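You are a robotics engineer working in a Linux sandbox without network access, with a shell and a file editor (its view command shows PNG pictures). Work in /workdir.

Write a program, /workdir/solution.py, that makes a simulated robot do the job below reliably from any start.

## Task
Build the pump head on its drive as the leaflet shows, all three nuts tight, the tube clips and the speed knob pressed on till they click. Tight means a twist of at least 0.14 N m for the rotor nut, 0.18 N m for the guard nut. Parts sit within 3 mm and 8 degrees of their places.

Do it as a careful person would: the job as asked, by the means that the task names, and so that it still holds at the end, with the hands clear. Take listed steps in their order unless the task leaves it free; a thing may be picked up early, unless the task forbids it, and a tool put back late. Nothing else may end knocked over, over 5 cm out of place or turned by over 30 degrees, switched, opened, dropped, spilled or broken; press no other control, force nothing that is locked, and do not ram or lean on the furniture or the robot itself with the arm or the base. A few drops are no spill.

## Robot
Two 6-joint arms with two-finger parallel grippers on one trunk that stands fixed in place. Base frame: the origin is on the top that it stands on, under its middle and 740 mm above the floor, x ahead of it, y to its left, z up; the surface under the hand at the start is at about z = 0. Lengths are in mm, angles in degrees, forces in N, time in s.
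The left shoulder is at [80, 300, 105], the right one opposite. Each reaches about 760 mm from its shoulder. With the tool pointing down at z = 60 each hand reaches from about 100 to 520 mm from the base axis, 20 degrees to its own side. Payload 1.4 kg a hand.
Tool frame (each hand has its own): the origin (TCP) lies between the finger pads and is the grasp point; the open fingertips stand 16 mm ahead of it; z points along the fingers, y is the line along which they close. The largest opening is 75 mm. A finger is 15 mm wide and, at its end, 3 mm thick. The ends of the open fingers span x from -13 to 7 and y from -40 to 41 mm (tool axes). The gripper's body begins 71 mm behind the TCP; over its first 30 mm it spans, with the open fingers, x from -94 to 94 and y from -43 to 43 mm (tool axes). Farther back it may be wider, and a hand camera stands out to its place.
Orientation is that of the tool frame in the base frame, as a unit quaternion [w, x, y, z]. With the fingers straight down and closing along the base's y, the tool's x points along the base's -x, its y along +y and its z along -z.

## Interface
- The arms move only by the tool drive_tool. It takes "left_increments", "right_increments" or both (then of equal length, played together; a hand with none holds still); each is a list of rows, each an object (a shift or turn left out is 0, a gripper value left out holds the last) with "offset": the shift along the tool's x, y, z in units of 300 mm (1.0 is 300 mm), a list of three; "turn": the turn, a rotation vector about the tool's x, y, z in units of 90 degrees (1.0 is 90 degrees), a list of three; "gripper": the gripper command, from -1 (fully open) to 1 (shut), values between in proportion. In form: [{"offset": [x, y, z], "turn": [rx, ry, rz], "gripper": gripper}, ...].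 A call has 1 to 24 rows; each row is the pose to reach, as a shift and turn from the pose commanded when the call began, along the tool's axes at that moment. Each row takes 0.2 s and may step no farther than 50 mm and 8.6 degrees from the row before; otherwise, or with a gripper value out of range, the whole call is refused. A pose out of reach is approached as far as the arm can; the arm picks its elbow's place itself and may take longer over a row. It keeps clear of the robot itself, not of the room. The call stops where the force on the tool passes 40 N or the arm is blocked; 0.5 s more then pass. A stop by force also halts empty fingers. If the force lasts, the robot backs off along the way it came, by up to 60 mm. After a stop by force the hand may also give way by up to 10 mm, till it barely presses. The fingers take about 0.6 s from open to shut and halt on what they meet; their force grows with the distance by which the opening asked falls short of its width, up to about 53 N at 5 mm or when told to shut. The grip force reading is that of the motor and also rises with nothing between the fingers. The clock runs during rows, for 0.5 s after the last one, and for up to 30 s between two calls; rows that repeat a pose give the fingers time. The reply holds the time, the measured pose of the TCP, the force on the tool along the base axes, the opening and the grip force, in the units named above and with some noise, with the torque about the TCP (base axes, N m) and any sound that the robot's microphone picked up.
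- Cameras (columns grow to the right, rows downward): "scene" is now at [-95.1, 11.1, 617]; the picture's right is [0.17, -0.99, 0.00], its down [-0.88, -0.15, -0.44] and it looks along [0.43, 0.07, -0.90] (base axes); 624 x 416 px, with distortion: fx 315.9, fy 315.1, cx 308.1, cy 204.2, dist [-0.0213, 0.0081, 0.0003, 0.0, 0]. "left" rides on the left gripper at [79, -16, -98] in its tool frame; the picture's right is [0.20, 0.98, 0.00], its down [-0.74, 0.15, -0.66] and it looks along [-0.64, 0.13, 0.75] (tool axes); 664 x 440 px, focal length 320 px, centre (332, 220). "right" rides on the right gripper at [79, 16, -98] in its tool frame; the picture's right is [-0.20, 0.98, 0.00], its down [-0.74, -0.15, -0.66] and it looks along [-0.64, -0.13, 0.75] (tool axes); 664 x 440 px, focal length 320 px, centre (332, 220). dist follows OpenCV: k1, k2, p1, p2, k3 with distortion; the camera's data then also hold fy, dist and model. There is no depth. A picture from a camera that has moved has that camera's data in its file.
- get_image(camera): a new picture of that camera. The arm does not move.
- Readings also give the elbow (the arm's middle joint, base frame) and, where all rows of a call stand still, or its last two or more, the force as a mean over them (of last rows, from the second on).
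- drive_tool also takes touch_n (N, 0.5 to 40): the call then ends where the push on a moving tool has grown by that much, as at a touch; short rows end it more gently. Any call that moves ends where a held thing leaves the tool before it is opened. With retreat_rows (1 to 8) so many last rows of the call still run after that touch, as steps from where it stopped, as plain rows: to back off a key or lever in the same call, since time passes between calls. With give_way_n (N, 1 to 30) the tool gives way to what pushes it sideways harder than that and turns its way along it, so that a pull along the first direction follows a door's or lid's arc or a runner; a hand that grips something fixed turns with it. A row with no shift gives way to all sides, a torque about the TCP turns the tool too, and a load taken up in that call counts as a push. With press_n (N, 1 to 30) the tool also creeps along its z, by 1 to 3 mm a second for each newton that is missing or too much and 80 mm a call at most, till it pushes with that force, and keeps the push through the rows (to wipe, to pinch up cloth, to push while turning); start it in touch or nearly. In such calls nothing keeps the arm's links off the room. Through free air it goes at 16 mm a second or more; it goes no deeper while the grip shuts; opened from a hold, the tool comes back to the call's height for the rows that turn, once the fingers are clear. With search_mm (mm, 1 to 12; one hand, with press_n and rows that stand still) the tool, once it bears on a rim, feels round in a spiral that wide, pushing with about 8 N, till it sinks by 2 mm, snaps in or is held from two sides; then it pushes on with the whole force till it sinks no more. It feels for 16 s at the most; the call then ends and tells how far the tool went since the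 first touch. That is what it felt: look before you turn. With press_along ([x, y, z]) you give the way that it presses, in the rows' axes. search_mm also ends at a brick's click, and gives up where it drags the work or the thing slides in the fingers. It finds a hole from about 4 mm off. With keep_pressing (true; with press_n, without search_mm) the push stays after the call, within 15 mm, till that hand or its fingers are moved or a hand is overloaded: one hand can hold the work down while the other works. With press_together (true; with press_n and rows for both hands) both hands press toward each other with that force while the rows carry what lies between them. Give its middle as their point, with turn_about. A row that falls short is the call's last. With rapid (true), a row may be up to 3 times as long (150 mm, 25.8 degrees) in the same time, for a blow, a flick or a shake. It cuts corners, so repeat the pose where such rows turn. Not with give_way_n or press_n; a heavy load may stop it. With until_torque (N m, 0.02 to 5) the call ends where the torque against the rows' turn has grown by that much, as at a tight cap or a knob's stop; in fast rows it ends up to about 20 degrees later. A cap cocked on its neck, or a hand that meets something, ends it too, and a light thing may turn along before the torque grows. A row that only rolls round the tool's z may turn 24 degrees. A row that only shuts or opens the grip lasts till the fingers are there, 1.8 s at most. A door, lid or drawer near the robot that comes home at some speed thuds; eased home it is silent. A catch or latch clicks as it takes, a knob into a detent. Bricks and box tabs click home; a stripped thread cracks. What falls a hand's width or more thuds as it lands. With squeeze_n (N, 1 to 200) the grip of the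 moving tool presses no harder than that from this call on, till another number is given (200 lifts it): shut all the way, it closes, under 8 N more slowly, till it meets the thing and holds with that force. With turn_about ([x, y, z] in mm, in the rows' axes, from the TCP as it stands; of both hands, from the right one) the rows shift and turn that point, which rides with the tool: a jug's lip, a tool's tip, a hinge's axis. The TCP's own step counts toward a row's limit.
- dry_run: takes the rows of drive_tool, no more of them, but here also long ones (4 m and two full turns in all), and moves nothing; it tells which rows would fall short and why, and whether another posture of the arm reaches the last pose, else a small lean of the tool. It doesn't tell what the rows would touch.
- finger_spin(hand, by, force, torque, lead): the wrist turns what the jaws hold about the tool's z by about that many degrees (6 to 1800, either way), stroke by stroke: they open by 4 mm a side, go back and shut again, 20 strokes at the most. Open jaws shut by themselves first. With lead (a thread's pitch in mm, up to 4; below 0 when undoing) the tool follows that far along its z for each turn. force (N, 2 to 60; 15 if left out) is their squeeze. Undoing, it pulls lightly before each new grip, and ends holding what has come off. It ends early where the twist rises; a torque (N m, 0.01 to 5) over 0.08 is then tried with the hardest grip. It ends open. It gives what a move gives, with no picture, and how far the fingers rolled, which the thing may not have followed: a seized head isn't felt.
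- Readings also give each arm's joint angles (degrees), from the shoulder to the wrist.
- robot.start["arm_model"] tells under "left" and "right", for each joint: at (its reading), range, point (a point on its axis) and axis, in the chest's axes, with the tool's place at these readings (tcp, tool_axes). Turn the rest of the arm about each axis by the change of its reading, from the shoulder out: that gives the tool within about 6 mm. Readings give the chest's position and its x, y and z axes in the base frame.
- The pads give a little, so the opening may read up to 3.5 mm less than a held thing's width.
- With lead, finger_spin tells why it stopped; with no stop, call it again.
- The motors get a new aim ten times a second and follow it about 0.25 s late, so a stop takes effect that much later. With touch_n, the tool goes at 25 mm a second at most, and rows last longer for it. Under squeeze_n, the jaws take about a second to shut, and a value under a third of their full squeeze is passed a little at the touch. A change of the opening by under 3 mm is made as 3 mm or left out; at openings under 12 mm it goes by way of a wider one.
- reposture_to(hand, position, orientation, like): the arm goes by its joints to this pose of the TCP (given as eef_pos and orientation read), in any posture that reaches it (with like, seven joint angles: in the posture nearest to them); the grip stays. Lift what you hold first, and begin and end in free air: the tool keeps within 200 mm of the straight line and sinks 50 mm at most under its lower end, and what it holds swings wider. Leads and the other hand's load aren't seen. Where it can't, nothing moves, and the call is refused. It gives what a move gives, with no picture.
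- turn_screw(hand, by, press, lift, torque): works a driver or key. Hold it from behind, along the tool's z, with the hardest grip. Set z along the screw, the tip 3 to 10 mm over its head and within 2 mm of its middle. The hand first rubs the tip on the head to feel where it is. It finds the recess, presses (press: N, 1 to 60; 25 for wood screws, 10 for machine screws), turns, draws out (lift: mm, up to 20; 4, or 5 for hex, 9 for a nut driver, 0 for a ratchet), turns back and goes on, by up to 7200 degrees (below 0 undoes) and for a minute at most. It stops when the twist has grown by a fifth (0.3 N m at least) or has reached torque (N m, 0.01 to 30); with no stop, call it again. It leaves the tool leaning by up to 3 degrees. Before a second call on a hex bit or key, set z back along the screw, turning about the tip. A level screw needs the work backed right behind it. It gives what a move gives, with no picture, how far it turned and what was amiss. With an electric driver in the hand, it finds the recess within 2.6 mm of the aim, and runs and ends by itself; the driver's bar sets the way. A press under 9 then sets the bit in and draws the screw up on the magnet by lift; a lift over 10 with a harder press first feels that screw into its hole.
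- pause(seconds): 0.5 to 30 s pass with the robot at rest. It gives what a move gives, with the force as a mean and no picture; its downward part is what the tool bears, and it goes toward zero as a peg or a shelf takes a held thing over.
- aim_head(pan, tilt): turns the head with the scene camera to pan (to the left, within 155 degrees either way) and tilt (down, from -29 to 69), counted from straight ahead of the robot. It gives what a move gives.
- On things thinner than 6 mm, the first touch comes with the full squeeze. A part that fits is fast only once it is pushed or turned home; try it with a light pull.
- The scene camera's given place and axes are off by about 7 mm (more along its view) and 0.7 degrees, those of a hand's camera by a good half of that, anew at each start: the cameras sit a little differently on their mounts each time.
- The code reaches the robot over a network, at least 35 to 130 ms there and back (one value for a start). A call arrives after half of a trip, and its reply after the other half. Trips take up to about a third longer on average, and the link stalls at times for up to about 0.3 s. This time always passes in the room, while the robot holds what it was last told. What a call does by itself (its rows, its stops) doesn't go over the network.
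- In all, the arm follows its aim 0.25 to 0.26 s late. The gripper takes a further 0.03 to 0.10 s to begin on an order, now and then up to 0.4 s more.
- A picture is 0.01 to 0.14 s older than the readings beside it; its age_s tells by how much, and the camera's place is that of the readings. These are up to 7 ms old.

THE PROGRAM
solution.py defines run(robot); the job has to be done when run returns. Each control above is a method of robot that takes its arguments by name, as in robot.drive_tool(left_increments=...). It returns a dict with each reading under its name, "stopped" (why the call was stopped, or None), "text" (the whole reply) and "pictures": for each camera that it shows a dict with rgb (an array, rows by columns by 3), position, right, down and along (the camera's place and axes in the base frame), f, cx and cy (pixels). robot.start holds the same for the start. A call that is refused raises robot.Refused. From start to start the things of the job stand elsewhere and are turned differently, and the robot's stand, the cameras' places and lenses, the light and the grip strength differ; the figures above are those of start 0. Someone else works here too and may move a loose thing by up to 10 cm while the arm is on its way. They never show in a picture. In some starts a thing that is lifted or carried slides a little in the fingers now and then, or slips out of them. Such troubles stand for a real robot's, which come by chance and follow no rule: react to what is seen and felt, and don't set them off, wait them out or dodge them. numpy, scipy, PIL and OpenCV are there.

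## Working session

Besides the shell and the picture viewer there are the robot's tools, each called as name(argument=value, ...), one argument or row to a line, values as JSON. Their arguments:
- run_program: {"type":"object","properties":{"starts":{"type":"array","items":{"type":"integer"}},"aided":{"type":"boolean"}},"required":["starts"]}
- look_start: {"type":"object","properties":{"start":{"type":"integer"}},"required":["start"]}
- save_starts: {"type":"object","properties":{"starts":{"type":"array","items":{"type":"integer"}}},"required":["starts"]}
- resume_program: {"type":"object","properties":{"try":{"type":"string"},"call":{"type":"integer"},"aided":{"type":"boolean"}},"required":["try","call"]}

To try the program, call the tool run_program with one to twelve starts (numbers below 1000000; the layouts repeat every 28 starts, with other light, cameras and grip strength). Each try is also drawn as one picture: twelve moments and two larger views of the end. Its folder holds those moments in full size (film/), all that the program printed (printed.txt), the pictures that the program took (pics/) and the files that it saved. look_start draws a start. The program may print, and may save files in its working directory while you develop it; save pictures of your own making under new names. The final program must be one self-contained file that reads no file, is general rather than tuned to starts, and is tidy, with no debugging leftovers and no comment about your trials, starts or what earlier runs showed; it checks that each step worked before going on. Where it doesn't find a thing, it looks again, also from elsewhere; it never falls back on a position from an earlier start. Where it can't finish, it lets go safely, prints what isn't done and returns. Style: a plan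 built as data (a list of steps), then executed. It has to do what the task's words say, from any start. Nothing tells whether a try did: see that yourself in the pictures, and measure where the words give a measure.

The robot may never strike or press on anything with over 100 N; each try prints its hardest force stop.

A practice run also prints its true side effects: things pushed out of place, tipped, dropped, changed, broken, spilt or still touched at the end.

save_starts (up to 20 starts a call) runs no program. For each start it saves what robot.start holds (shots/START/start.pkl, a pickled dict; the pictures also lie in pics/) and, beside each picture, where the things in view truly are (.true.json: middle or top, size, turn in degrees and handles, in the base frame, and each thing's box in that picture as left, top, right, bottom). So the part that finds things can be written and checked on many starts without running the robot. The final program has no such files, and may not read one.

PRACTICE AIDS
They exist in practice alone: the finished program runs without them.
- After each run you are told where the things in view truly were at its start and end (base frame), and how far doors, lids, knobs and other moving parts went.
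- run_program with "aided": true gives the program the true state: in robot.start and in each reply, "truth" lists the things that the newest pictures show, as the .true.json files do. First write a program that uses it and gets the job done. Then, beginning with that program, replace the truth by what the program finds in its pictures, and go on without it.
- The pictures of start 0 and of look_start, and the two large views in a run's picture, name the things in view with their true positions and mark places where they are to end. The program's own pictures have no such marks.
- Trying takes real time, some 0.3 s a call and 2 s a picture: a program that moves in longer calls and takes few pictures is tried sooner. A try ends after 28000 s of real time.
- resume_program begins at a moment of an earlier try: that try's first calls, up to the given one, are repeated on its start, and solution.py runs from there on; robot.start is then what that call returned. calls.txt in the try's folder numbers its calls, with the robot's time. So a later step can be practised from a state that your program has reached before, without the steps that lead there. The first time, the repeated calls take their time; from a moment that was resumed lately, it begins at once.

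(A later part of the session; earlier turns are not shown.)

```bash
cd /workdir; cat src/h_bench.py
```

```text
# ---------------------------------------------------------------- the bench as the program knows it

Shot = namedtuple("Shot", "picture camera arm")
Reading = namedtuple("Reading", "merit thing match guess pose")
GOOD_MATCH, FAINT_MATCH = 0.42, 0.24
LEAD_WORTH = 0.13
CLEAR_OUTLINE, FAINT_OUTLINE = 0.6, 0.33
SLACK_LOOSE, SLACK_HELD = (3, 3, 0.5, 1, 1, 5), (3, 0.3, 3, 1, 8, 1)
SLACK_FIXTURE, SLACK_MOUNTED = (2, 2, 0.1, 0.05, 0.05, 0.8), (1, 1, 0.1, 0.1, 0.1, 5)
SLACK_SLIPPED, SLACK_TWISTED = (6, 0.5, 6, 1, 15, 1), (6, 1.5, 6, 4, 15, 4)
View = namedtuple("View", "farther slant cost")
VIEWS = (View(1, 0.2, 0), View(1.45, 0.2, 3), View(1, 0.48, 3), View(1.45, 0.48, 5), View(1.9, 0.2, 6), View(1.9, 0.48, 8))
FIXTURES = ("drive", "leaflet", "board", "rack")
TOPS = {"drive": (112, 70, DECK), "board": (68, 92, BOARD_TOP), "guard": (78, 28, GUARD_HEIGHT)}
BEHIND_LEAFLET = Shape().block(290, 0, 200, 2400, 0, 900).block(0, 780, 1400, 400, 0, 90)
BEYOND_RACK = Shape().block(0, -270, 400, 420, 0, 100).block(-260, -280, 200, 420, 0, 30)
WINDOW_SILL = Shape().block(70, 0, 140, 2400, 145, 210)


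def parked(arm):
    return np.array([50.0 * SIDE[arm.hand], -45, 32, -27, 0, 0])


class Bench:
    """The arms and the things, and the looks that keep their estimates true."""

    def __init__(self, robot, parts):
        self.link, self.filter = Link(robot), Filter()
        self.arms = [Arm(self.link, self.filter, hand) for hand in SIDE]
        self.head_mount = self.filter.add([6, 6, 10, 0.6, 0.6, 0.6])
        self.things = [Thing(self.filter, name, KINDS[kind]) for name, kind in [*zip(FIXTURES, FIXTURES), *parts]]
        self.drive, self.leaflet, self.board, self.rack = self.things[:4]
        self.refuted, self.stand = [], None

    def named(self, name):
        return next(thing for thing in self.things if thing.name == name)

    def placed(self, but=()):
        return [thing for thing in self.things if thing.known and thing not in but]

    def other(self, arm):
        return self.arms[1 - self.arms.index(arm)]

    def surroundings(self):
        """The wall with its sill and the neighbours' apparatus, placed by the leaflet and the rack."""
        if not self.leaflet.known:
            return []
        leaflet = self.leaflet.pose
        if not self.rack.known:
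            return [(BEHIND_LEAFLET, leaflet), (WINDOW_SILL, leaflet @ shift(145, 0, 0))]
        rack = max(self.rack.pose @ rot_z([90, -90]), key=lambda pose: pose[:3, 0] @ leaflet[:3, 0])
        return [(BEHIND_LEAFLET, leaflet), (BEYOND_RACK, rack), (WINDOW_SILL, rack @ shift(275, 0, 0))]

    def bodies(self, but=()):
        """Shapes and poses of all that stands on the bench and around it."""
        bodies = [(thing.shape, thing.pose) for thing in self.placed(but)] + self.surroundings()
        return bodies + ([(GUARD_STAND, self.stand)] if self.stand is not None else [])

    def space(self, arm, but=(), alone=False):
        """What an arm has to keep clear of; alone, the other arm counts as parked."""
        other = self.other(arm)
        balls = np.concatenate(other.balls(parked(other) if alone else other.joints, OPEN))
        return Space(arm, self.bodies([arm.held, *but]), balls[balls[:, 3] > 7])

    # ---- pictures

    def shoot(self, arm=None):
        """A picture of an arm's camera or of the head's."""
        if arm:
            return Shot(arm.picture(), arm.camera, arm)
        picture = self.link.picture("scene")
        return Shot(picture, lambda: Estimate.exact(picture.given_pose) @ self.filter.twist(self.head_mount), None)

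    def blockers(self, shot, shape, pose, but=()):
        """The solids that may hide a shape from a camera, in the camera's frame."""
        eye, solids = shot.camera().pose, [np.zeros((0, FACES, 4))]
        target = apply(inv(eye) @ pose, shape.centre)
        bodies = [(gripper_shape(round(arm.opening, 1)), arm.pose) for arm in self.arms]
        bodies += [(thing.shape, thing.pose) for thing in self.placed(but) if thing.seen_close or not thing.small]
        for body, place in bodies:
            centre = apply(inv(eye) @ place, body.centre)
            nearest = unit(target) * np.clip(centre @ unit(target), 0, norm(target))
            if norm(centre - nearest) < body.radius + shape.radius:
                solids.append(moved_solids(body.solids, inv(eye) @ place))
        return np.concatenate(solids)

    def top_view(self, shot):
        bodies = [(ROBOT, np.eye(4))] + ([(gripper_shape(round(shot.arm.opening, 1)), shot.arm.pose)] if shot.arm else [])
        balls = [group for arm in self.arms for group in arm.balls(arm.joints, arm.opening)[arm is shot.arm:]]
        return TopView(shot.picture, shot.camera().pose, hulls_of(bodies), np.concatenate(balls), hulls_of(self.bodies()))

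    def see_fingers(self, shot):
        arm = shot.arm
        shape, expected = gripper_shape(round(arm.opening, 1)), arm.lens().inverse()
        floor = match_floor(expected.pose, (0, 0, 0), shape.radius)
        found = shot.picture.match(shape, [(expected.pose, self.filter.spread(expected) + floor)], [])
        if found and found[0][0].quality > 0.6:
            self.filter.take_match(lambda: arm.lens().inverse(), found[0][0], 6 * floor)

    def take_match(self, shot, thing, match):
        doubt = 1 if shot.arm and thing not in self.things[1:4] else 16
        self.filter.take_match(lambda: shot.camera().inverse() @ thing.locate(), match,
                               doubt * match_floor(match.pose, thing.shape.centre, thing.shape.radius))

    def slacks(self, thing):
        """By how much a thing may have moved unseen, the likelier first."""
        if thing.parent in self.arms:
            return SLACK_HELD, SLACK_SLIPPED if thing.small else SLACK_TWISTED
        return (SLACK_MOUNTED if thing.parent else SLACK_FIXTURE if thing.name in FIXTURES else SLACK_LOOSE,)

    def nearest_match(self, shot, thing, slack=None, widening=1):
        """The best match near where a thing is expected, or None if too little of it is in sight."""
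        shape, expected = thing.shape, shot.camera().inverse() @ thing.locate()
        blockers = self.blockers(shot, shape, thing.pose, [thing])
        outline = shot.picture.outline(shape, expected.pose, blockers)
        if outline.weights.sum() < 22 or outline.share < 0.15:
            return None
        cov = widening * (self.filter.spread(expected) + match_floor(expected.pose, shape.centre, shape.radius))
        if slack:
            cov = cov + spread_in(thing.within_parent().pose, shape.centre, slack)
        found = shot.picture.match(shape, [(expected.pose, cov)], blockers, 2 * widening)
        return found[0][0] if found else None

    def see(self, shot, thing, slacks=None):
        """Matches a thing near where it is expected. True if it is there, False if not, None if out of sight."""
        best, moved = self.nearest_match(shot, thing), None
        if not best:
            return None
        for slack, widening in [(slack, 1) for slack in slacks or self.slacks(thing)] + [(None, 4)] * (thing is self.drive):
            match = self.nearest_match(shot, thing, slack, widening)
            if match and match.quality > best.quality + 0.06:
                best, moved = match, slack
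            if best.quality > 0.62:
                break
        if best.quality < GOOD_MATCH + (0.1 if thing is self.drive and shot.arm else 0.05 * bool(moved)):
            excused = best.share < 0.3 or not moved and thing.name not in FIXTURES
            return None if best.quality > FAINT_MATCH and excused else False
        if moved:
            thing.loosen(moved)
        self.take_match(shot, thing, best)
        return True

    def see_twice(self, shots, thing):
        """Matches a held thing in both hands' pictures, so that a slip counts only if the two agree on it."""
        before, outcomes = self.filter.copy(), []
        for slack, order in [(None, shots), *itertools.product(self.slacks(thing), (shots, shots[::-1]))]:
            self.filter.restore(before)
            if slack:
                thing.loosen(slack)
            qualities = []
            for shot in order:
                match = self.nearest_match(shot, thing)
                qualities.append(match.quality if match else FAINT_MATCH)
                if qualities[-1] > GOOD_MATCH:
                    self.take_match(shot, thing, match)
            outcomes.append((np.mean(qualities) - 0.04 * bool(slack), self.filter.copy()))
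        note("   twice", thing.name, np.array([outcome[0] for outcome in outcomes]))
        quality, state = max(outcomes, key=lambda outcome: outcome[0])
        self.filter.restore(state)
        return bool(quality > FAINT_MATCH)

    def see_fixtures(self, shot, but=()):
        for thing in self.placed([*but, *self.things[len(FIXTURES):]]):
            self.see(shot, thing)

    def see_all(self, shots, things):
        """Matches the things in this order. One is missing if a picture should show it and none does."""
        seen = {}
        for thing in dict.fromkeys(things):
            verdicts = [self.see(shot, thing) for shot in shots if thing.known]
            seen[thing] = any(verdicts) or (False if False in verdicts else None)
        if seen.get(self.drive) is False:
            raise DriveMoved("the drive has moved")
        return seen

    def look(self, arm, things):
        return self.see_all([self.shoot(arm)], things)

    def best_guess(self, shot, thing, guesses, keep, but=()):
        """The best match out of guessed poses with their sigmas, and the guess that led to it."""
        camera, leads = shot.camera(), {}
        for pose, sigmas in guesses:
            expected = camera.inverse() @ Estimate.exact(pose)
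            leads[id(expected.pose)] = (expected.pose, self.filter.spread(expected) + spread_in(pose, thing.shape.centre, sigmas),
                                        pose, sigmas)
        blockers = self.blockers(shot, thing.shape, guesses[0][0], [thing, *self.riders(thing), *but])
        found = shot.picture.match(thing.shape, [lead[:2] for lead in leads.values()], blockers, keep)
        return (found[0][0], leads[id(found[0][1])][2:]) if found else (None, None)

    def adopt(self, shot, thing, match, guess):
        thing.put(*guess)
        self.take_match(shot, thing, match)
        thing.hand_to(None)
        if thing.name == "guard" and thing.pose[2, 3] > GUARD_REST / 2:
            self.stand = thing.pose

    def riders(self, thing):
        return [other for other in self.things if thing in (other.parent, getattr(other.parent, "parent", None))]

    def footings(self, thing, point, eye, rise):
        """The places at which a thing may stand if its centre, so high over its foot, lies on a line of sight."""
        def under(height):
            return eye + (point - eye) * (height + rise - eye[2]) / (point - eye)[2] - rise * UP

        def outside(support, place):
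            return (np.abs(apply(inv(support.pose), place)[:2]) - TOPS[support.name][:2]).max()

        if thing.name == "guard":
            return [under(GUARD_REST), under(0)]
        supports = [support for support in self.placed() if support.name in TOPS]
        tops = [(support, under(support.pose[2, 3] + TOPS[support.name][2])) for support in supports]
        places = [place for support, place in tops if outside(support, place) < 10]
        covered = any(outside(support, under(0)) < -10 for support in supports if support.name in FIXTURES)
        return places if places and covered else [under(0), *places]

    def guesses(self, thing, point, eye, reach):
        """Poses with sigmas in which a thing might rest on the line of sight from an eye to a point."""
        step, guesses = float(np.clip(900 / thing.shape.radius, 10, 30)), []
        for rest in thing.kind.rests:
            stand = resting(thing.shape, rest.turn)
            tilting = 8 if rest.cost is None and rest.period == 360 else 1.5
            sigmas = (reach, reach, 0.3 * tilting, tilting, tilting, 0.4 * step if rest.period else 0.01)
            for place in self.footings(thing, point, eye, apply(stand, thing.shape.centre)[2]):
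                guesses += [(shift(*place) @ rot_z(yaw) @ stand, sigmas) for yaw in np.arange(0, max(rest.period, 1), step)]
        return guesses

    def lookalikes(self, thing):
        return [other for other in self.things
                if other is thing or other.small and thing.small and other.kind.colour == thing.kind.colour]

    def readings_of(self, shot, thing, reach):
        """What may lie near a thing's place: a match for each loose kind of like colour, the likeliest first."""
        loose = sorted((other for other in self.lookalikes(thing) if not other.parent),
                       key=lambda other: (other is thing, not other.seen_close))
        readings = []
        for other in {id(other.kind): other for other in loose}.values():
            guesses = self.guesses(other, thing.centre, thing.seen_from, reach)
            guesses += [(thing.pose, (reach / 2, reach / 2, 2, 3, 3, 5))] * (other is thing and thing.seen_close)
            match, guess = self.best_guess(shot, other, guesses, 10, [thing])
            if match:
                pose = shot.camera().pose @ match.pose
                readings.append(Reading(shot.picture.merit(other.shape, match) + 0.05 * (pose[2, 2] > 0.9), other, match, guess, pose))
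        return sorted(readings, key=lambda reading: -reading.merit)

    def verdict(self, shot, thing, readings):
        """Whether the likeliest reading is to be believed; None if another look has to tell."""
        _, found, match, _, pose = readings[0]
        if match.quality < GOOD_MATCH + 0.05:
            return False
        if match.share < 0.5 or shot.picture.hole_agreement(found.shape, match.pose) < (found.name == "knob"):
            return None
        if match.weakest < FAINT_OUTLINE:
            return False
        if not thing.small:
            return True
        if not self.top_view(shot).shows_colour(found.kind, match.pose):
            return False
        eye, centre = shot.camera().pose[:3, 3], apply(pose, found.shape.centre)
        others = [other for other in self.lookalikes(thing) if other.known and other is not thing]
        if any(other.parent and beside_ray(other.centre, eye, centre) < 9 for other in others):
            return None
        if found is not thing and found.seen_close:
            if any(other.seen_close and norm(other.centre - centre) < 20 for other in others):
                return False
            for other in others:
                other.seen_close = bool(other.parent)
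        rivalled = any(readings[0].merit - rival.merit < 0.05 for rival in readings[1:])
        return found.sighted_again(eye, pose) or match.weakest > CLEAR_OUTLINE and not rivalled or None

    def identify(self, shot, thing, reach):
        """Finds from close by how a thing rests near where it is thought to be. None if that is still unclear.

        Where another thing of its colour turns out to lie there, the two change places.
        """
        readings = self.readings_of(shot, thing, reach)
        verdict = self.verdict(shot, thing, readings) if readings else None
        if not verdict:
            return verdict
        _, found, match, guess, _ = readings[0]
        if found is not thing:
            thing.forget()
            if found.known:
                self.suspect(thing, found.centre, found.seen_from)
        self.adopt(shot, found, match, guess)
        found.seen_close, found.seen_from = True, shot.camera().pose[:3, 3]
        for other in self.placed([found]):
            if found.small and other.small and not other.parent and norm(other.centre - found.centre) < 14:
                other.forget()
        return found is thing or None

    # ---- searching

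    @staticmethod
    def suspect(thing, point, eye):
        thing.put(shift(*(point - thing.shape.centre)), (6, 6, 5, 1, 1, 1))
        thing.seen_from = eye

    def refute(self, thing):
        if not thing.seen_close:
            self.refuted.append((thing.kind.colour, thing.small, thing.centre))
        thing.forget()

    def refutations(self, thing, point):
        return sum((thing.kind.colour, thing.small) == (colour, small) and norm((point - spot)[:2]) < 25
                   for colour, small, spot in self.refuted)

    def leads(self, view, thing):
        """Groups of guesses, each for one place where a large thing might stand."""
        kind, flat = thing.kind, (0.02, 0.02, 0.02) if thing.name in FIXTURES else (0.5, 1, 1)
        if thing.name == "rotor":
            return [[(shift(*point) @ rot_z(yaw), (7, 7, *flat, 6)) for yaw in np.arange(0, 90, 15)] for point in view.blots(kind, 10)]
        turns = rot_z([0, 180] if thing is self.drive else [0])
        return [[(pose @ turn, (6, 6, *flat, 250 / kind.shape.radius)) for turn in turns]
                for pose in view.sweep(kind, GUARD_REST if thing.name == "guard" else 0, 10 if thing is self.rack else 5)]

    def may_stand(self, thing, pose):
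        """The leaflet faces the robot, the rack stands well to its right, and nothing is where it was looked for in vain."""
        if thing is self.leaflet and inv(pose)[0, 3] > -250:
            return False
        if thing is self.rack and not (self.leaflet.known and (inv(self.leaflet.pose) @ pose)[1, 3] < -250):
            return False
        return not self.refutations(thing, apply(pose, thing.shape.centre))

    def find_large(self, shot, view, thing):
        kind, options = thing.kind, []
        for guesses in self.leads(view, thing):
            match, guess = self.best_guess(shot, thing, guesses, 3)
            if match and match.share > 0.4 and self.may_stand(thing, guess[0]):
                colour = view.colour_share(kind, view.eye @ match.pose)
                options.append((match.quality * min(0.3 + 2 * colour, 1), match, guess))
        if options and max(option[0] for option in options) > (0.52 if thing is self.rack else 0.36):
            self.adopt(shot, thing, *max(options, key=lambda option: option[0])[1:])
            thing.seen_from = view.eye[:3, 3]

    def find_small(self, shot, view, things, level, ground, region):
        """Places things of one colour at the likeliest spots on a level. Each vain hunt makes fainter leads count."""
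        kind, eye, leads = things[0].kind, view.eye[:3, 3], []
        least = LEAD_WORTH / (1 + max(thing.vain_hunts for thing in things))
        for score, point in view.spots(kind.colour, len(things) + 6, level + 15, ground, region):
            match = self.best_guess(shot, things[0], self.guesses(things[0], point, eye, 4), 3)[0] if score > least / 2 else None
            if match:
                centre = apply(view.eye @ match.pose, kind.shape.centre)
                if beside_ray(centre, eye, point) > 9:
                    centre = point + (point - eye) * 6 / (eye - point)[2]
                outlined = np.exp(6 * (max(match.weakest, 0.3 * (kind.colour in VIVID)) - 0.45)) * match.share ** 2
                leads.append((score * outlined * 0.25 ** self.refutations(things[0], centre), centre))
        for worth, point in sorted(leads, key=lambda lead: -lead[0]):
            taken = any(norm(other.centre - point) < 17 for other in self.placed() if other.small)
            thing = next((thing for thing in things if not thing.known), None)
            if thing and worth > least and not taken:
                self.suspect(thing, point, eye)

    def search(self, shot):
        """Places the things whose places aren't known, as far as a picture shows them. Gives the cells that it shows."""
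        view = self.top_view(shot)
        for name in (*FIXTURES, "guard", "track", "plate", "rotor"):
            if self.named(name).anchor is None:
                view.cover(hulls_of(self.bodies()))
                self.find_large(shot, view, self.named(name))
        guard, levels = self.named("guard"), [(0, "bench", True)]
        if self.drive.known:
            levels.append((DECK, "cream", np.all(np.abs(apply(inv(self.drive.pose), GRID)[..., :2]) < TOPS["drive"][:2], axis=-1)))
        for level, ground, region in levels:
            for colour in ("white", *VIVID, "black"):
                missing = [thing for thing in self.things if thing.small and thing.anchor is None and thing.kind.colour == colour]
                if missing:
                    bodies = self.bodies([self.board] + [guard] * (colour != "brass" and not guard.parent))
                    view.cover([hull for hull in hulls_of(bodies) if hull[:, 2].max() > level + 2], level + 15)
                    self.find_small(shot, view, missing, level, ground, region)
        view.cover(hulls_of(self.bodies([self.board])))
        return cv2.erode(np.uint8(view.in_sight(12)), np.ones((5, 5))).astype(bool)

    def survey(self):
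        """Searches the bench with the head's camera, afresh for all that no hand's camera has seen or that has gone."""
        for arm in self.arms:
            self.park(arm)
        shot = self.shoot()
        for thing in self.placed():
            if not thing.parent and (self.see(shot, thing) is False if thing.name in FIXTURES else not thing.seen_close):
                thing.forget()
        return self.search(shot)

    def first_chances(self, thing, seen):
        """How likely each cell in the arms' reach is to hold a thing that the head's camera has not found."""
        cells = GRID[::3, ::3] + 12 * UP
        room = self.space(self.arms[0], [self.board]).clearance(np.concatenate([cells, 0 * cells[..., :1]], axis=-1)[:, :, None])
        reach = np.min([norm(cells - arm_base(hand), axis=-1) for hand in SIDE], axis=0)
        free = ((room > 8) & (reach < 680) & (cells[..., 0] > 40)).repeat(3, 0).repeat(3, 1)[:len(GRID), :GRID.shape[1]]
        from_middle = norm(GRID - (self.drive.centre if self.drive.known else (300, 0, 0)), axis=-1)
        chances = free * np.where(seen, 0.08, 1) * np.exp(-from_middle / 150)
        if thing.lost_at is not None:
            chances += np.where(free, 0.6, 0.1) * np.exp(-(norm((GRID - thing.lost_at)[..., :2], axis=-1) / 110) ** 2)
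        return chances

    def hunt(self, thing):
        """Finds a thing, if need be by looking with the hands' cameras at one likely place after another."""
        seen = self.survey()
        if thing.chances is None and not thing.known:
            thing.chances = self.first_chances(thing, seen)
        for _ in range(12):
            if thing.known:
                return
            cell = peaks(disc_mean(thing.chances, 45) * np.sqrt(thing.chances), 0, 1)[0]
            away = norm(GRID - GRID[cell], axis=-1)
            points = GRID[(thing.chances > 0.3 * thing.chances[cell]) & (away < 90)]
            try:
                seen = (away < 25) | self.search(self.shoot(self.go_to_view(points[::len(points) // 30 + 1] + 12 * UP, 240, [])))
            except Setback:
                seen = away < 70
            if not thing.known:
                thing.chances[seen] *= 0.03
        if not thing.known:
            self.refuted.clear()
            thing.vain_hunts += 1
            raise Setback(f"the {thing.name} is nowhere to be seen")

    # ---- going places

    def travel(self, arm, joints, opening=None):
        """Brings an arm to joint angles on a free way, after parking the other one unless that holds something."""
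        other = self.other(arm)
        if not other.held and np.abs(other.joints - parked(other)).max() > 10 and np.abs(joints - parked(arm)).max() > 10:
            self.park(other)
        if opening is not None and opening < arm.opening - 5:
            arm.grip(opening)
        if np.abs(joints - arm.aim).max() < 0.5 and opening is None:
            return
        load = body_balls(arm.held) if arm.held else None
        for _ in range(4):
            way = self.space(arm).route(joints, max(arm.opening, opening or 0), load)
            if arm.admits(arm.rows_through(way)):
                return arm.move(way, opening)
        raise Setback("the robot does not let the arm go that way")

    def park(self, arm):
        """Gets an empty hand out of the way, if it can."""
        with suppress(Setback):
            self.travel(arm, parked(arm))

    def viewpoints(self, arm, points, distance, view, earlier, but):
        """Joint angles from which an arm's camera sees points well and not as before, with their costs."""
        middle, other = points.mean(axis=0), self.other(arm)
        bearings, tilts = np.meshgrid(np.arange(0, 360, 15), (-15, 0, 15, 30, 45, 60))
        cameras = pointing(bearings.ravel(), tilts.ravel()) @ arm.lens().pose
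        sights = cameras[:, :3, :3] @ unit(np.array([0, -view.slant, 1]))
        cameras[:, :3, 3] = middle - sights * distance * view.farther
        joints = arm.solve(cameras @ inv(arm.lens().pose))
        room = self.space(arm, alone=not other.held).room(joints, OPEN, body_balls(arm.held) if arm.held else None)
        costs = (view.cost + np.abs(angle_between(sights, -UP) - 35) / 12 + np.abs(joints - arm.joints).max(axis=1) / 60
                 + np.maximum(20 - joint_room(joints), 0) / 8 + np.maximum(25 - room, 0) / 6)
        for sight in earlier:
            costs += 8 * np.exp(-angle_between(sights, sight) / 20)
        bodies = [(thing.shape, thing.pose) for thing in self.placed(but)] + [(ROBOT, np.eye(4))]
        if other.held:
            costs += 14 * (sights @ unit(middle - other.camera().pose[:3, 3])) ** 2
            bodies.append((gripper_shape(round(other.opening, 1)), other.pose))
        solids = np.concatenate([moved_solids(shape.solids, pose) for shape, pose in bodies])

        def unseen(camera):
            _, down, depth = apply(inv(camera), points).T
            return np.mean(hidden(camera[:3, 3], points, solids) | (np.abs(down) > 0.66 * depth))

        return [(costs[i] + 20 * unseen(cameras[i]), arm, joints[i], sights[i])
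                for i in np.flatnonzero((room > 10) & (joint_room(joints) > 4))]

    def go_to_view(self, points, distance, earlier, arms=None, but=()):
        """Brings a camera to a new view of points, and notes its line of sight among the earlier ones."""
        options, untried = [], list(VIEWS)
        for _ in range(6):
            while untried and not (options and options[0][0] < untried[0].cost + 3):
                view = untried.pop(0)
                options += [option for arm in arms or self.arms for option in self.viewpoints(arm, points, distance, view, earlier, but)]
                options.sort(key=lambda option: option[0])
            if not options:
                break
            _, arm, joints, sight = options.pop(0)
            try:
                self.travel(arm, joints, None if arm.held else OPEN)
            except Setback:
                options = [option for option in options if option[1] is not arm or np.abs(option[2] - joints).max() > 15]
                continue
            earlier.append(sight)
            return arm
        raise Setback("no good view is in reach")

    def view(self, thing, distance, earlier, arms=None):
        """A picture of a thing from a new side."""
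        return self.shoot(self.go_to_view(thing.outposts, distance, earlier, arms, [thing]))
```

```bash
cd /workdir; cat src/a_geometry.py src/g_space.py
```

```text
"""Builds the dosing pump's head on its drive.

The head camera surveys the bench, the hand cameras fit models of the parts to their edges, and a Kalman filter
learns from these fits how far the arms' readings lie from the truth. Lengths are in mm, angles in degrees.
"""
import itertools
import re
from collections import namedtuple
from contextlib import suppress
from functools import lru_cache

import cv2
import numpy as np
from scipy.sparse.csgraph import dijkstra
from scipy.spatial import ConvexHull
from scipy.spatial.transform import Rotation

# ---------------------------------------------------------------- geometry

norm = np.linalg.norm
inv = np.linalg.inv
UP = np.array([0.0, 0.0, 1.0])


def unit(v):
    return v / np.maximum(norm(v, axis=-1, keepdims=True), 1e-9)


def spin(axis, angle):
    """Poses turned about a coordinate axis, one for each angle."""
    angle = np.radians(angle)
    i, j = (axis + 1) % 3, (axis + 2) % 3
    pose = np.zeros(np.shape(angle) + (4, 4))
    pose[..., axis, axis] = pose[..., 3, 3] = 1
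    pose[..., i, i] = pose[..., j, j] = np.cos(angle)
    pose[..., j, i] = np.sin(angle)
    pose[..., i, j] = -np.sin(angle)
    return pose


def rot_x(angle):
    return spin(0, angle)


def rot_y(angle):
    return spin(1, angle)


def rot_z(angle):
    return spin(2, angle)


def shift(x, y, z):
    pose = np.zeros(np.broadcast(x, y, z).shape + (4, 4)) + np.eye(4)
    pose[..., 0, 3], pose[..., 1, 3], pose[..., 2, 3] = x, y, z
    return pose


def raised(pose, height):
    return shift(0, 0, height) @ pose


def frame(axes, origin):
    pose = np.eye(4)
    pose[:3, :3], pose[:3, 3] = axes, origin
    return pose


def from_twist(twist):
    """The pose for a shift and a rotation vector."""
    return frame(Rotation.from_rotvec(twist[3:], degrees=True).as_matrix(), twist[:3])


def to_twist(pose):
    turn = Rotation.from_matrix(pose[..., :3, :3].reshape(-1, 3, 3)).as_rotvec(degrees=True)
    return np.concatenate([pose[..., :3, 3], turn.reshape(pose.shape[:-2] + (3,))], axis=-1)


def adjoint(pose):
    """Carries twists from a pose's own frame to the frame that it is given in."""
    axes, matrix = pose[:3, :3], np.zeros((6, 6))
    matrix[:3, :3] = matrix[3:, 3:] = axes
    matrix[:3, 3:] = np.radians(np.cross(pose[:3, 3], axes.T).T)
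    return matrix


def apply(pose, points):
    return np.asarray(points, float) @ np.swapaxes(pose[..., :3, :3], -1, -2) + (
        pose[..., None, :3, 3] if pose.ndim > 2 else pose[:3, 3])


def blend(start, end, share):
    """The pose a share of the straight way from start to end."""
    return start @ from_twist(to_twist(inv(start) @ end) * share)


def gap(a, b):
    """Distance and angle between two poses."""
    twist = to_twist(inv(a) @ b)
    return norm(twist[..., :3], axis=-1), norm(twist[..., 3:], axis=-1)


def angle_between(a, b):
    return np.degrees(np.arccos(np.clip(np.sum(unit(a) * unit(b), axis=-1), -1, 1)))


def beside_ray(point, eye, through):
    """How far a point lies from the line of sight through another."""
    return norm(np.cross(point - eye, unit(through - eye)))


def heading(v):
    return np.degrees(np.arctan2(v[..., 1], v[..., 0]))


def wrap(angle, period=360):
    return (angle + period / 2) % period - period / 2


# ---------------------------------------------------------------- arm kinematics

SIDE = {"left": 1, "right": -1}
DOWN = rot_y(180)
UPPER_ARM, FOREARM, WRIST_DROP, TOOL_OFFSET = 264.0, (245.0, 60.0), 74.0, (44.0, 0.0, 166.3)
JOINT_AXES = (2, 1, 1, 1, 0, 2)
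JOINT_LOW = np.array([-148.0, -88.0, -59.0, -178.0, -88.0, -115.0])
JOINT_HIGH = np.array([148.0, 118.0, 85.0, -2.0, 88.0, 115.0])
LINK_MASSES = ((1, (0, 0, 130), 1.0), (2, (130, 0, 40), 1.0), (3, (20, 0, -40), 0.45), (4, (0, 0, -30), 0.4),
               (5, (0, 0, -80), 0.75))


def arm_base(hand):
    return np.array([60.0, 300.0 * SIDE[hand], 105.0])


def link_frames(hand, joints):
    """The frames behind the six joints and, last, the tool's."""
    links = (arm_base(hand), (20, 0, 0), (0, 0, UPPER_ARM), (FOREARM[0], 0, FOREARM[1]), (0, 0, -WRIST_DROP),
             (0, 0, 0))
    frames, pose = [], np.eye(4)
    for i, (link, axis) in enumerate(zip(links, JOINT_AXES)):
        pose = pose @ shift(*link) @ spin(axis, joints[..., i])
        frames.append(pose)
    return frames + [pose @ DOWN @ shift(*TOOL_OFFSET)]


def tool_pose(hand, joints):
    return link_frames(hand, joints)[-1]


def joint_angles(hand, pose):
    """Joint angles for tool poses, with the elbow up; NaN where the arm is too short."""
    roll = pose @ inv(DOWN @ shift(*TOOL_OFFSET))
    wrist = roll[..., :3, 3] - arm_base(hand)
    swing = heading(wrist)
    local = rot_z(-swing) @ roll
    pitch = np.arctan2(local[..., 0, 2], local[..., 2, 2])
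    lean = np.arcsin(np.clip(-local[..., 1, 2], -1, 1))
    twist = np.arctan2(local[..., 1, 0], local[..., 1, 1])
    out = np.hypot(wrist[..., 0], wrist[..., 1]) - 20 + WRIST_DROP * np.sin(pitch)
    up = wrist[..., 2] + WRIST_DROP * np.cos(pitch)
    forearm = np.hypot(*FOREARM)
    cosine = (out ** 2 + up ** 2 - UPPER_ARM ** 2 - forearm ** 2) / (2 * UPPER_ARM * forearm)
    bend = np.arccos(np.where(np.abs(cosine) < 0.998, cosine, np.nan))
    shoulder = np.arctan2(out, up) - np.arctan2(forearm * np.sin(bend), UPPER_ARM + forearm * np.cos(bend))
    elbow = bend - np.arctan2(*FOREARM)
    angles = [np.radians(swing), shoulder, elbow, pitch - shoulder - elbow, lean, twist]
    return np.degrees(np.stack(angles, axis=-1))


def gravity_torques(joints):
    """Rough torques of the arm's own weight on its joints, in N m."""
    frames = link_frames("left", joints)
    torques = np.zeros(np.shape(joints))
    for link, centre, mass in LINK_MASSES:
        centre = frames[link][..., :3, :] @ np.r_[centre, 1]
        for i in range(1, link + 1):
            moment = np.cross(centre - frames[i][..., :3, 3], -9.81e-3 * mass * UP)
            torques[..., i] += np.sum(moment * frames[i][..., :3, JOINT_AXES[i]], axis=-1)
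    return torques


def joint_room(joints):
    """Degrees left to the nearest joint limit, or to where the wrist would come over the shoulder."""
    upper, fore, wrist = np.moveaxis(np.radians(np.cumsum(joints[..., 1:4], axis=-1)), -1, 0)
    out = UPPER_ARM * np.sin(upper) + FOREARM[0] * np.cos(fore) + FOREARM[1] * np.sin(fore) - WRIST_DROP * np.sin(wrist)
    room = np.minimum(joints - JOINT_LOW, JOINT_HIGH - joints).min(axis=-1)
    return np.nan_to_num(np.minimum(room, (out - 35) / 2), nan=-99.0)


def pointing(bearing, tilt):
    """The tool's orientation with its camera looking along a bearing and its fingers tilted forward from straight down."""
    return rot_z(bearing) @ rot_y(-np.asarray(tilt, float)) @ DOWN


# ---------------------------------------------------------------- keeping clear

FAR = 40.0
TRAVEL_MARGIN = 12.0
RANDOM = np.random.default_rng(1)


def robot_shape():
    shape = Shape().column(0, 0, 57, 0, 14).column(0, 0, 48, 0, 35).column(0, 0, 36, 0, 150)
    for hand in SIDE:
        shape.column(*arm_base(hand)[:2], 58, 0, 140).block(*arm_base(hand)[:2], 76, 204, 0, 3)
    return shape


ROBOT = robot_shape()
HEAD = Shape().column(0, 0, 50, 150, 560).block(-50, 0, 170, 170, 530, 700)


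def ball_gaps(first, second):
    """The least gap between two sets of balls, for each of the first's leading indices."""
    distances = norm(first[..., :, None, :3] - second[..., None, :, :3], axis=-1)
    return (distances - first[..., :, None, 3] - second[..., None, :, 3]).min(axis=(-1, -2))


def body_balls(thing):
    """Small balls on a held thing's corners, in the tool's frame."""
    corners = thing.shape.corners
    corners = corners[np.unique((corners / 5).round(), axis=0, return_index=True)[1]]
    return np.c_[apply(thing.within_parent().pose, corners), np.full(len(corners), 1.5)]


class Space:
    """The bench with the solids on it and the other arm, as one arm has to keep clear of them."""

    def __init__(self, arm, bodies, other_balls):
        self.arm, self.other_balls = arm, other_balls
        self.bodies = []
        for shape, pose in bodies + [(ROBOT, np.eye(4)), (HEAD, np.eye(4))]:
            hulls = [apply(pose, hull) for hull in shape.hulls]
            low, high = np.array([hull.min(axis=0) for hull in hulls]), np.array([hull.max(axis=0) for hull in hulls])
            self.bodies.append((moved_solids(shape.solids, pose).astype(np.float32), low, high))

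    def clearance(self, balls, far=FAR):
        """The least gap between any of the balls and the bench or a solid, for each leading index."""
        flat = balls.reshape(-1, 4).astype(np.float32)
        gaps = np.minimum(flat[:, 2] - flat[:, 3], far)
        tops, bottoms = (flat[:, :3] + flat[:, 3:] + far).T.copy(), (flat[:, :3] - flat[:, 3:] - far).T.copy()
        for solids, low, high in self.bodies:
            near = np.flatnonzero(np.all((tops > low.min(axis=0)[:, None]) & (bottoms < high.max(axis=0)[:, None]), axis=0))
            for planes, solid_low, solid_high in zip(solids, low, high) if len(near) else ():
                some = near[np.all((tops[:, near] > solid_low[:, None]) & (bottoms[:, near] < solid_high[:, None]), axis=0)]
                beyond = np.maximum(flat[some, :3] @ planes[:, :3].T + planes[:, 3], -5).max(axis=1, initial=-5)
                boxed = norm(np.maximum(np.maximum(solid_low - flat[some, :3], flat[some, :3] - solid_high), 0), axis=1)
                gaps[some] = np.minimum(gaps[some], np.where(beyond > 0, np.maximum(beyond, boxed), beyond) - flat[some, 3])
        return gaps.reshape(balls.shape[:-1]).min(axis=-1)

    def room(self, joints, opening, load=None, far=FAR):
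        """The clearance of the arm at each set of joint angles; below zero where it can't be."""
        room = np.full(joints.shape[:-1], -50.0)
        fit = joint_room(joints) > 1.5
        for barred in self.arm.barred:
            fit &= np.abs(joints - barred).max(axis=-1) >= min(0.7 * np.abs(self.arm.aim - barred).max(), 6)
        if fit.any():
            hand, upper, forearm, wrist = self.arm.balls(joints[fit], opening, load)
            fingers, palm, camera, _ = np.split(hand, np.cumsum([2 * len(FINGER_BALLS), len(PALM_BALLS), 1]), axis=1)
            coarse = np.concatenate([fingers[:, ::3], palm, wrist], axis=1)
            limits = [self.clearance(np.concatenate([hand, wrist, forearm, upper[:, 3:]], axis=1), far),
                      ball_gaps(coarse, upper) - 18, ball_gaps(camera, upper) - 5,
                      ball_gaps(np.concatenate([coarse, camera, forearm], axis=1), self.other_balls) - 36]
            room[fit] = np.min(limits, axis=0)
        return room

    def route(self, goal, opening, load=None):
        """Joint angles to pass through from the present aim to the goal."""
        start = self.arm.aim
        ends = np.array([start, goal])
        end_poses = self.arm.frames(ends)[6]
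        end_room = self.room(ends, opening, load)
        if end_room[1] < -3:
            raise Setback("there is no room for the arm where it is to go")

        def free(path):
            away = norm(self.arm.frames(path)[6][:, None, :3, 3] - end_poses[:, :3, 3], axis=-1)
            wanted = np.minimum((end_room - 1.5 + 0.25 * away).min(axis=1), TRAVEL_MARGIN)
            return self.room(path, opening, load, TRAVEL_MARGIN + 1) >= wanted

        lifted = [self.arm.solve(raised(end_poses, height)) for height in (30, 70, 120)]
        drawn_in = [ends + (0, -back, bend, -10, 0, 0) for back, bend in ((12, 0), (25, 10), (40, 25), (25, -15))]
        nodes = np.concatenate(lifted + drawn_in)
        for count in (0, 40, 200):
            middles = start + (goal - start) * RANDOM.random((count, 1)) + (0, -15, 0, -15, 0, 0)
            nodes = np.concatenate([nodes, middles + RANDOM.normal(size=(count, 6)) * (20, 15, 20, 20, 15, 30)])
            nodes = nodes[joint_room(nodes) > 2]
            nodes = nodes[free(nodes)] if len(nodes) else nodes
            way = self._shortest(np.concatenate([ends, nodes]), free)
            if way is not None:
                return way
        raise Setback("no free way was found for the arm")

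    @staticmethod
    def _shortest(nodes, free):
        """The shortest free way from the first node to the second, checking only the edges that it would use."""
        sweeps = norm((nodes[:, None] - nodes) * (7, 7, 6, 4, 3, 2.5), axis=-1)
        costs, checked = sweeps + 60, set()
        while len(checked) < 120:
            lengths, before = dijkstra(costs, indices=0, return_predecessors=True)
            if not np.isfinite(lengths[1]):
                return None
            way = [1]
            while way[0]:
                way.insert(0, before[way[0]])
            for edge in zip(way, way[1:]):
                if edge not in checked:
                    checked.add(edge)
                    if not free(np.linspace(*nodes[list(edge)], int(sweeps[edge] / 12) + 2)).all():
                        costs[edge] = np.inf
                        break
            else:
                return nodes[way[1:]]
        return None
```

```bash
cd /workdir; cat src/j_carry.py src/m_plan.py
```

```text
# ---------------------------------------------------------------- choosing grasps

Site = namedtuple("Site", "pose heights gaps tipping cost")
Hold = namedtuple("Hold", "cost turn gap lean")
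Leg = namedtuple("Leg", "arm grasp take put site skew", defaults=[0])
LIFT = (0, 5, 20, 45)
LEG_COST = 25.0
GAPS = (7, 3, 1.5)
FIRM_WIDTH = 6.0
LOWEST = np.array([(87, 0, -108, 19), (-84, 0, -46, 11), (4, 0, 12, 1.5), (-4, 0, 12, 1.5)])


def posture_costs(arm, poses, heights):
    """Costs of tool poses that are left straight upward, from the joints' room and the bench top alone."""
    above = (apply(poses, LOWEST[:, :3])[..., 2] - LOWEST[:, 3]).min(axis=-1)
    clear, room = (above > 0.8) & (poses[..., 2, 2] < -0.3), np.zeros(above.shape)
    room[clear] = joint_room(arm.solve(raised(poses[clear], np.array([[0], [heights[-1]]])), 0)).min(axis=0)
    tilt = np.degrees(np.arctan2(-poses[..., 2, 0], -poses[..., 2, 2]))
    costs = (np.maximum(16 - room, 0) ** 2 / 25 + np.maximum(8 - room, 0) ** 2 + ((tilt - 10) / 16) ** 2
             + (np.degrees(poses[..., 2, 1]) / 8) ** 2)
    return np.where(room > 2, costs, np.inf)


def crowding_costs(space, poses, heights, opening):
    room = space.room(space.arm.solve(raised(poses[None], np.array(heights, float)[:, None])), opening, far=10)
    costs = 12 * np.exp((0.8 - room[1:].min(axis=0)) / 2) + 3 * np.exp((0.8 - room[0]) / 1.5) + 40 * np.maximum(0.5 - room.min(axis=0), 0)
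    return np.where(room.min(axis=0) > -1.5, costs, np.inf)


def best_hold(space, site, turns, grasp_pose, width):
    """The best of a thing's like turns for a grasp at a site, and how far the fingers can open there."""
    poses = site.pose @ turns @ grasp_pose
    costs = posture_costs(space.arm, poses, site.heights)
    some = np.argsort(costs)[:np.isfinite(costs).sum()]
    best = Hold(np.inf, None, 0, 0)
    for extra, gap_ in enumerate(site.gaps):
        some = some[costs[some] + 4 * extra < best.cost]
        if len(some):
            total = costs[some] + 4 * extra + crowding_costs(space, poses[some], site.heights, min(width + 2 * gap_, OPEN))
            if total.min() < best.cost:
                best = Hold(total.min(), turns[some[total.argmin()]], gap_, 0)
    return best


class CarryPlanner:
    """Finds the grasps that bring a thing from one site to another, by way of resting sites if need be.

    The last site is the seat, for which a grasp on a mere pin isn't firm enough.
    """

    def __init__(self, bench, thing, sites):
        self.kind, self.sites = thing.kind, sites
        self.spaces = [bench.space(arm, [thing], alone=True) for arm in bench.arms]
        grasps_ = self.kind.grasps
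        self.own_costs = np.array([grasp.cost for grasp in grasps_], float)
        poses = np.array([grasp.pose for grasp in grasps_])
        self.costs = np.array([[posture_costs(arm, site.pose @ self.kind.turns[:, None] @ poses, site.heights).min(axis=0)
                                for arm in bench.arms] for site in sites])
        self.costs[-1][:, [grasp.width < FIRM_WIDTH for grasp in grasps_]] = np.inf
        self.extra = np.zeros(self.costs.shape)
        for arm, shunned in thing.shunned:
            distances, angles = gap(shunned, sites[0].pose @ self.kind.turns[:, None] @ poses)
            self.extra[0, bench.arms.index(arm)] += 12 * np.exp(-(distances / 6 + angles / 15).min(axis=0))
        self.costs += self.extra
        self.holds = {}
        index = {(tuple(apply(grasp.pose, (0, 10, 0)).round(2) - grasp.pose[:3, 3].round(2)), tuple(grasp.point),
                  round(norm(grasp.pose[:3, 3] - grasp.point)), grasp.tilt): i for i, grasp in enumerate(grasps_)}
        self.leaned = {lean: np.array([index.get(key[:3] + (wrap(key[3] + lean),), i) for key, i in index.items()])
                       for lean in (0, -10, 10, -20, 20, -30, 30)}

    def _put_costs(self):
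        """For each site, arm and grasp the cost of letting go there, and the lean with which the thing is let go."""
        leans = np.array(list(self.leaned))
        tipping = np.array([site.tipping for site in self.sites])[:, None, None]
        costs = np.array([np.where(abs(lean) <= tipping, self.costs[:, :, others] + abs(lean) / 5, np.inf)
                          for lean, others in self.leaned.items()])
        return costs.min(axis=0) + self.own_costs, leans[costs.argmin(axis=0)]

    def _check(self, key):
        site, arm, index = key
        grasp = self.kind.grasps[index]
        self.holds[key] = best_hold(self.spaces[arm], self.sites[site], self.kind.turns, grasp.pose, grasp.width)
        self.costs[key] = self.holds[key].cost + self.extra[key]

    def first_leg(self):
        """The first leg of the cheapest way and that way's cost; clearances are checked only where it leads."""
        while True:
            put, leans = self._put_costs()
            count = len(self.sites)
            legs = (self.costs.reshape(count, 1, -1) + put.reshape(1, count, -1))
            weights = legs.min(axis=2) + LEG_COST + np.array([site.cost for site in self.sites])
            lengths, before = dijkstra(weights, indices=0, return_predecessors=True)
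            if not np.isfinite(lengths[-1]):
                return None, np.inf
            way = [count - 1]
            while way[0]:
                way.insert(0, before[way[0]])
            keys = []
            for source, target in zip(way, way[1:]):
                arm, index = np.unravel_index(legs[source, target].argmin(), put.shape[1:])
                lean = leans[target, arm, index]
                keys.append(((source, arm, index), (target, arm, self.leaned[lean][index]), lean))
            unchecked = [key for take, put_, _ in keys for key in (take, put_) if key not in self.holds]
            if not unchecked:
                take, put_, lean = keys[0]
                return Leg(self.spaces[take[1]].arm, take[2], self.holds[take], self.holds[put_]._replace(lean=lean),
                           self.sites[put_[0]]), lengths[-1]
            for key in unchecked:
                self._check(key)


def cells_of(points):
    return np.int32((points - GRID[0, 0])[..., :2] / CELL)


def floor_room(bench, thing):
    """For each cell, how far a thing that lay there would be from the others and from the rim of the place they take up."""
    def outline(points):
        return cv2.convexHull(cells_of(points)[:, ::-1].copy())

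    standing = hulls_of([(other.shape, other.pose) for other in bench.placed() if other.name != "rack"] + [(ROBOT, np.eye(4))])
    floor = cv2.fillConvexPoly(np.zeros(GRID.shape[:2], np.uint8), outline(np.concatenate(standing)), 1)
    floor = cv2.dilate(floor, np.ones((21, 21)))
    for hull in hulls_of(bench.bodies([thing]) + [(ROBOT, np.eye(4))]):
        if hull[:, 2].min() < 100:
            cv2.fillConvexPoly(floor, outline(hull), 0)
    return CELL * cv2.distanceTransform(floor, cv2.DIST_L2, 5) - thing.shape.radius


def ways_out(bench, thing):
    """Straight shifts that would bring a thing to a freer place within easy reach, the best first."""
    ways = np.array([circle_points(0, 0, 0, length, np.arange(0, 360, 15)) for length in (35, 70, 110)]).reshape(-1, 3)
    paths = thing.centre + np.linspace(0, 1, 12)[:, None, None] * ways
    rows, columns = np.moveaxis(np.clip(cells_of(paths), 0, np.array(GRID.shape[:2]) - 1), -1, 0)
    room = floor_room(bench, thing)[rows, columns]
    reaches = np.min([norm((paths[-1] - arm_base(hand))[:, :2], axis=1) for hand in SIDE], axis=0)
    merits = np.minimum(room[-1], 60) - np.abs(reaches - 270) / 5 - norm(ways, axis=1) / 10
    return [ways[i] for i in np.argsort(-merits) if room[:, i].min() >= min(room[0, i], 4) - 2]


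def resting_sites(bench, thing):
    """Free places among the things where a thing may be put down to be grasped afresh, in each way that it can rest."""
    room = np.where(GRID[..., 0] > 110, floor_room(bench, thing), 0)
    left, right = (norm(GRID - arm_base(hand) * (1, 1, 0), axis=-1) for hand in SIDE)
    cramped = np.maximum(200 - np.minimum(np.minimum(left, right), norm(GRID, axis=-1) + 30), 0)
    sites = []
    for reaches in (left, right, np.maximum(left, right) - 90, np.maximum(left, right) - 90):
        costs = np.where(room > 12, np.abs(reaches - 270) / 15 + np.maximum(70 - room, 0) / 6 + cramped / 3, np.inf)
        if np.isfinite(costs.min()):
            spot = GRID[np.unravel_index(costs.argmin(), costs.shape)]
            room = np.where(norm(GRID - spot, axis=-1) < 60, 0, room)
            sites += [Site(shift(*spot) @ rot_z(yaw) @ resting(thing.shape, rest.turn), LIFT, GAPS, rest.tipping, rest.cost)
                      for rest in thing.kind.rests if rest.cost is not None for yaw in np.arange(0, max(rest.period, 1), 30)]
    return sites


def present_hold(space, site):
    """The best way to bring the held thing to a site, as it now sits in the fingers."""
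    arm = space.arm
    return best_hold(space, site, arm.held.kind.turns, inv(arm.held.within_parent().pose), arm.grasp.width)


def unloading(bench, arm):
    """A leg that brings the held thing to the best resting site, for a grasp that has not come out as planned."""
    space = bench.space(arm, alone=True)
    legs = [Leg(arm, None, None, present_hold(space, site), site) for site in resting_sites(bench, arm.held)]
    legs = [leg for leg in legs if np.isfinite(leg.put.cost)]
    if not legs:
        raise Setback(f"there is no place to put the {arm.held.name} down")
    return min(legs, key=lambda leg: leg.put.cost + leg.site.cost)


def skewed(thing, skew):
    """A thing's pose after a turn on the spot."""
    return shift(*thing.centre) @ rot_z(skew) @ shift(*-thing.centre) @ thing.pose


def next_leg(bench, thing, end):
    """The first leg of the best way to a site. As a last resort the fingers come askew and turn the thing as they shut."""
    def plan(skew, rests):
        start = Site(skewed(thing, skew), LIFT, (5 + abs(skew) / 5,) if skew else GAPS, 0, 0)
        leg, cost = CarryPlanner(bench, thing, [start, *rests, end]).first_leg()
        return cost + 1.5 * abs(skew), leg and leg._replace(skew=skew)

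    best = plan(0, [])
    if best[0] > 2 * LEG_COST + 8:
        rests = resting_sites(bench, thing)
        for skew in (0, 20, -20, 40, -40):
            if not skew or best[0] > 5 * LEG_COST + abs(skew):
                best = min(best, plan(skew, rests), key=lambda option: option[0])
    note("cost", np.round(best[0]))
    return best[1]


# ---------------------------------------------------------------- the plan

Step = namedtuple("Step", "part kind parent pose entry rest finish")
PLAN = [
    Step("rotor", "rotor", "drive", shift(*SHAFT, DECK), 47, 0, None),
    *[Step(f"roller {number}", "roller", "rotor", shift(i * PIN_SPAN, j * PIN_SPAN, ROLLER_SEAT), 26, 0, None)
      for number, (i, j) in enumerate(QUARTERS, 1)],
    Step("plate", "plate", "rotor", shift(0, 0, 27), 20, 0, None),
    Step("rotor nut", "brass nut", "drive", shift(*SHAFT, 90), 12, 6, screw_down),
    Step("track", "track", "drive", shift(*SHAFT, DECK), 58, 0, None),
    Step("blue clip", "blue clip", "drive", shift(SHAFT[0] - SOCKET_SPAN, SOCKET_Y, 56.3), 9, 2, press_home),
    Step("red clip", "red clip", "drive", shift(SHAFT[0] + SOCKET_SPAN, SOCKET_Y, 56.3), 9, 2, press_home),
    Step("guard", "guard", "drive", shift(*SHAFT, 92), 21, 0, None),
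    Step("guard nut 1", "black nut", "drive", shift(SHAFT[0] - POST_SPAN, SHAFT[1], 100), 13, 6, screw_down),
    Step("guard nut 2", "black nut", "drive", shift(SHAFT[0] + POST_SPAN, SHAFT[1], 100), 13, 6, screw_down),
    Step("knob", "knob", "drive", shift(*STUB, DECK), 13, 2, press_home),
]
PARTS = [(step.part, step.kind) for step in PLAN]
ATTEMPTS = 12


def do_step(bench, step):
    thing, seat = bench.named(step.part), Seat(bench.named(step.parent), step.pose, step.entry)
    if thing.parent is not seat.parent:
        bench.link.sounds.clear()
        lay_on(bench, thing, seat, step.rest)
    if step.finish:
        step.finish(bench, thing, seat)


def persist(bench, step):
    """Does a step. After a setback it frees the hands and, if need be, gets its bearings afresh."""
    lost = not bench.drive.known
    for arm in bench.arms:
        arm.barred.clear()
    for attempt in range(ATTEMPTS):
        try:
            if attempt:
                free_hands(bench)
            if lost:
                get_bearings(bench)
                lost = False
            do_step(bench, step)
            return True
        except Exception as setback:
            print(f"{step.part}: {setback}")
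            note("SETBACK", setback, "" if isinstance(setback, Setback) else traceback.format_exc())
            lost = lost or isinstance(setback, DriveMoved) or attempt % 5 == 2
    return False


def withdraw(bench):
    """Lets go of everything and parks the arms. What can't be put back is lowered till it touches."""
    for attempt in range(4):
        try:
            for arm in bench.arms:
                if arm.held and attempt > 1:
                    lay_down(arm)
            free_hands(bench)
            for arm in bench.arms:
                bench.travel(arm, parked(arm), OPEN)
            return
        except Exception as setback:
            print(f"withdrawing: {setback}")


def run(robot):
    bench, left = Bench(robot, PARTS), list(PLAN)
    while left and persist(bench, left[0]):
        print(f"{left.pop(0).part}: done")
        checkpoint(str(len(left)))
    withdraw(bench)
    print("Not done: " + ", ".join(step.part for step in left) if left else "The pump head is built.")
```

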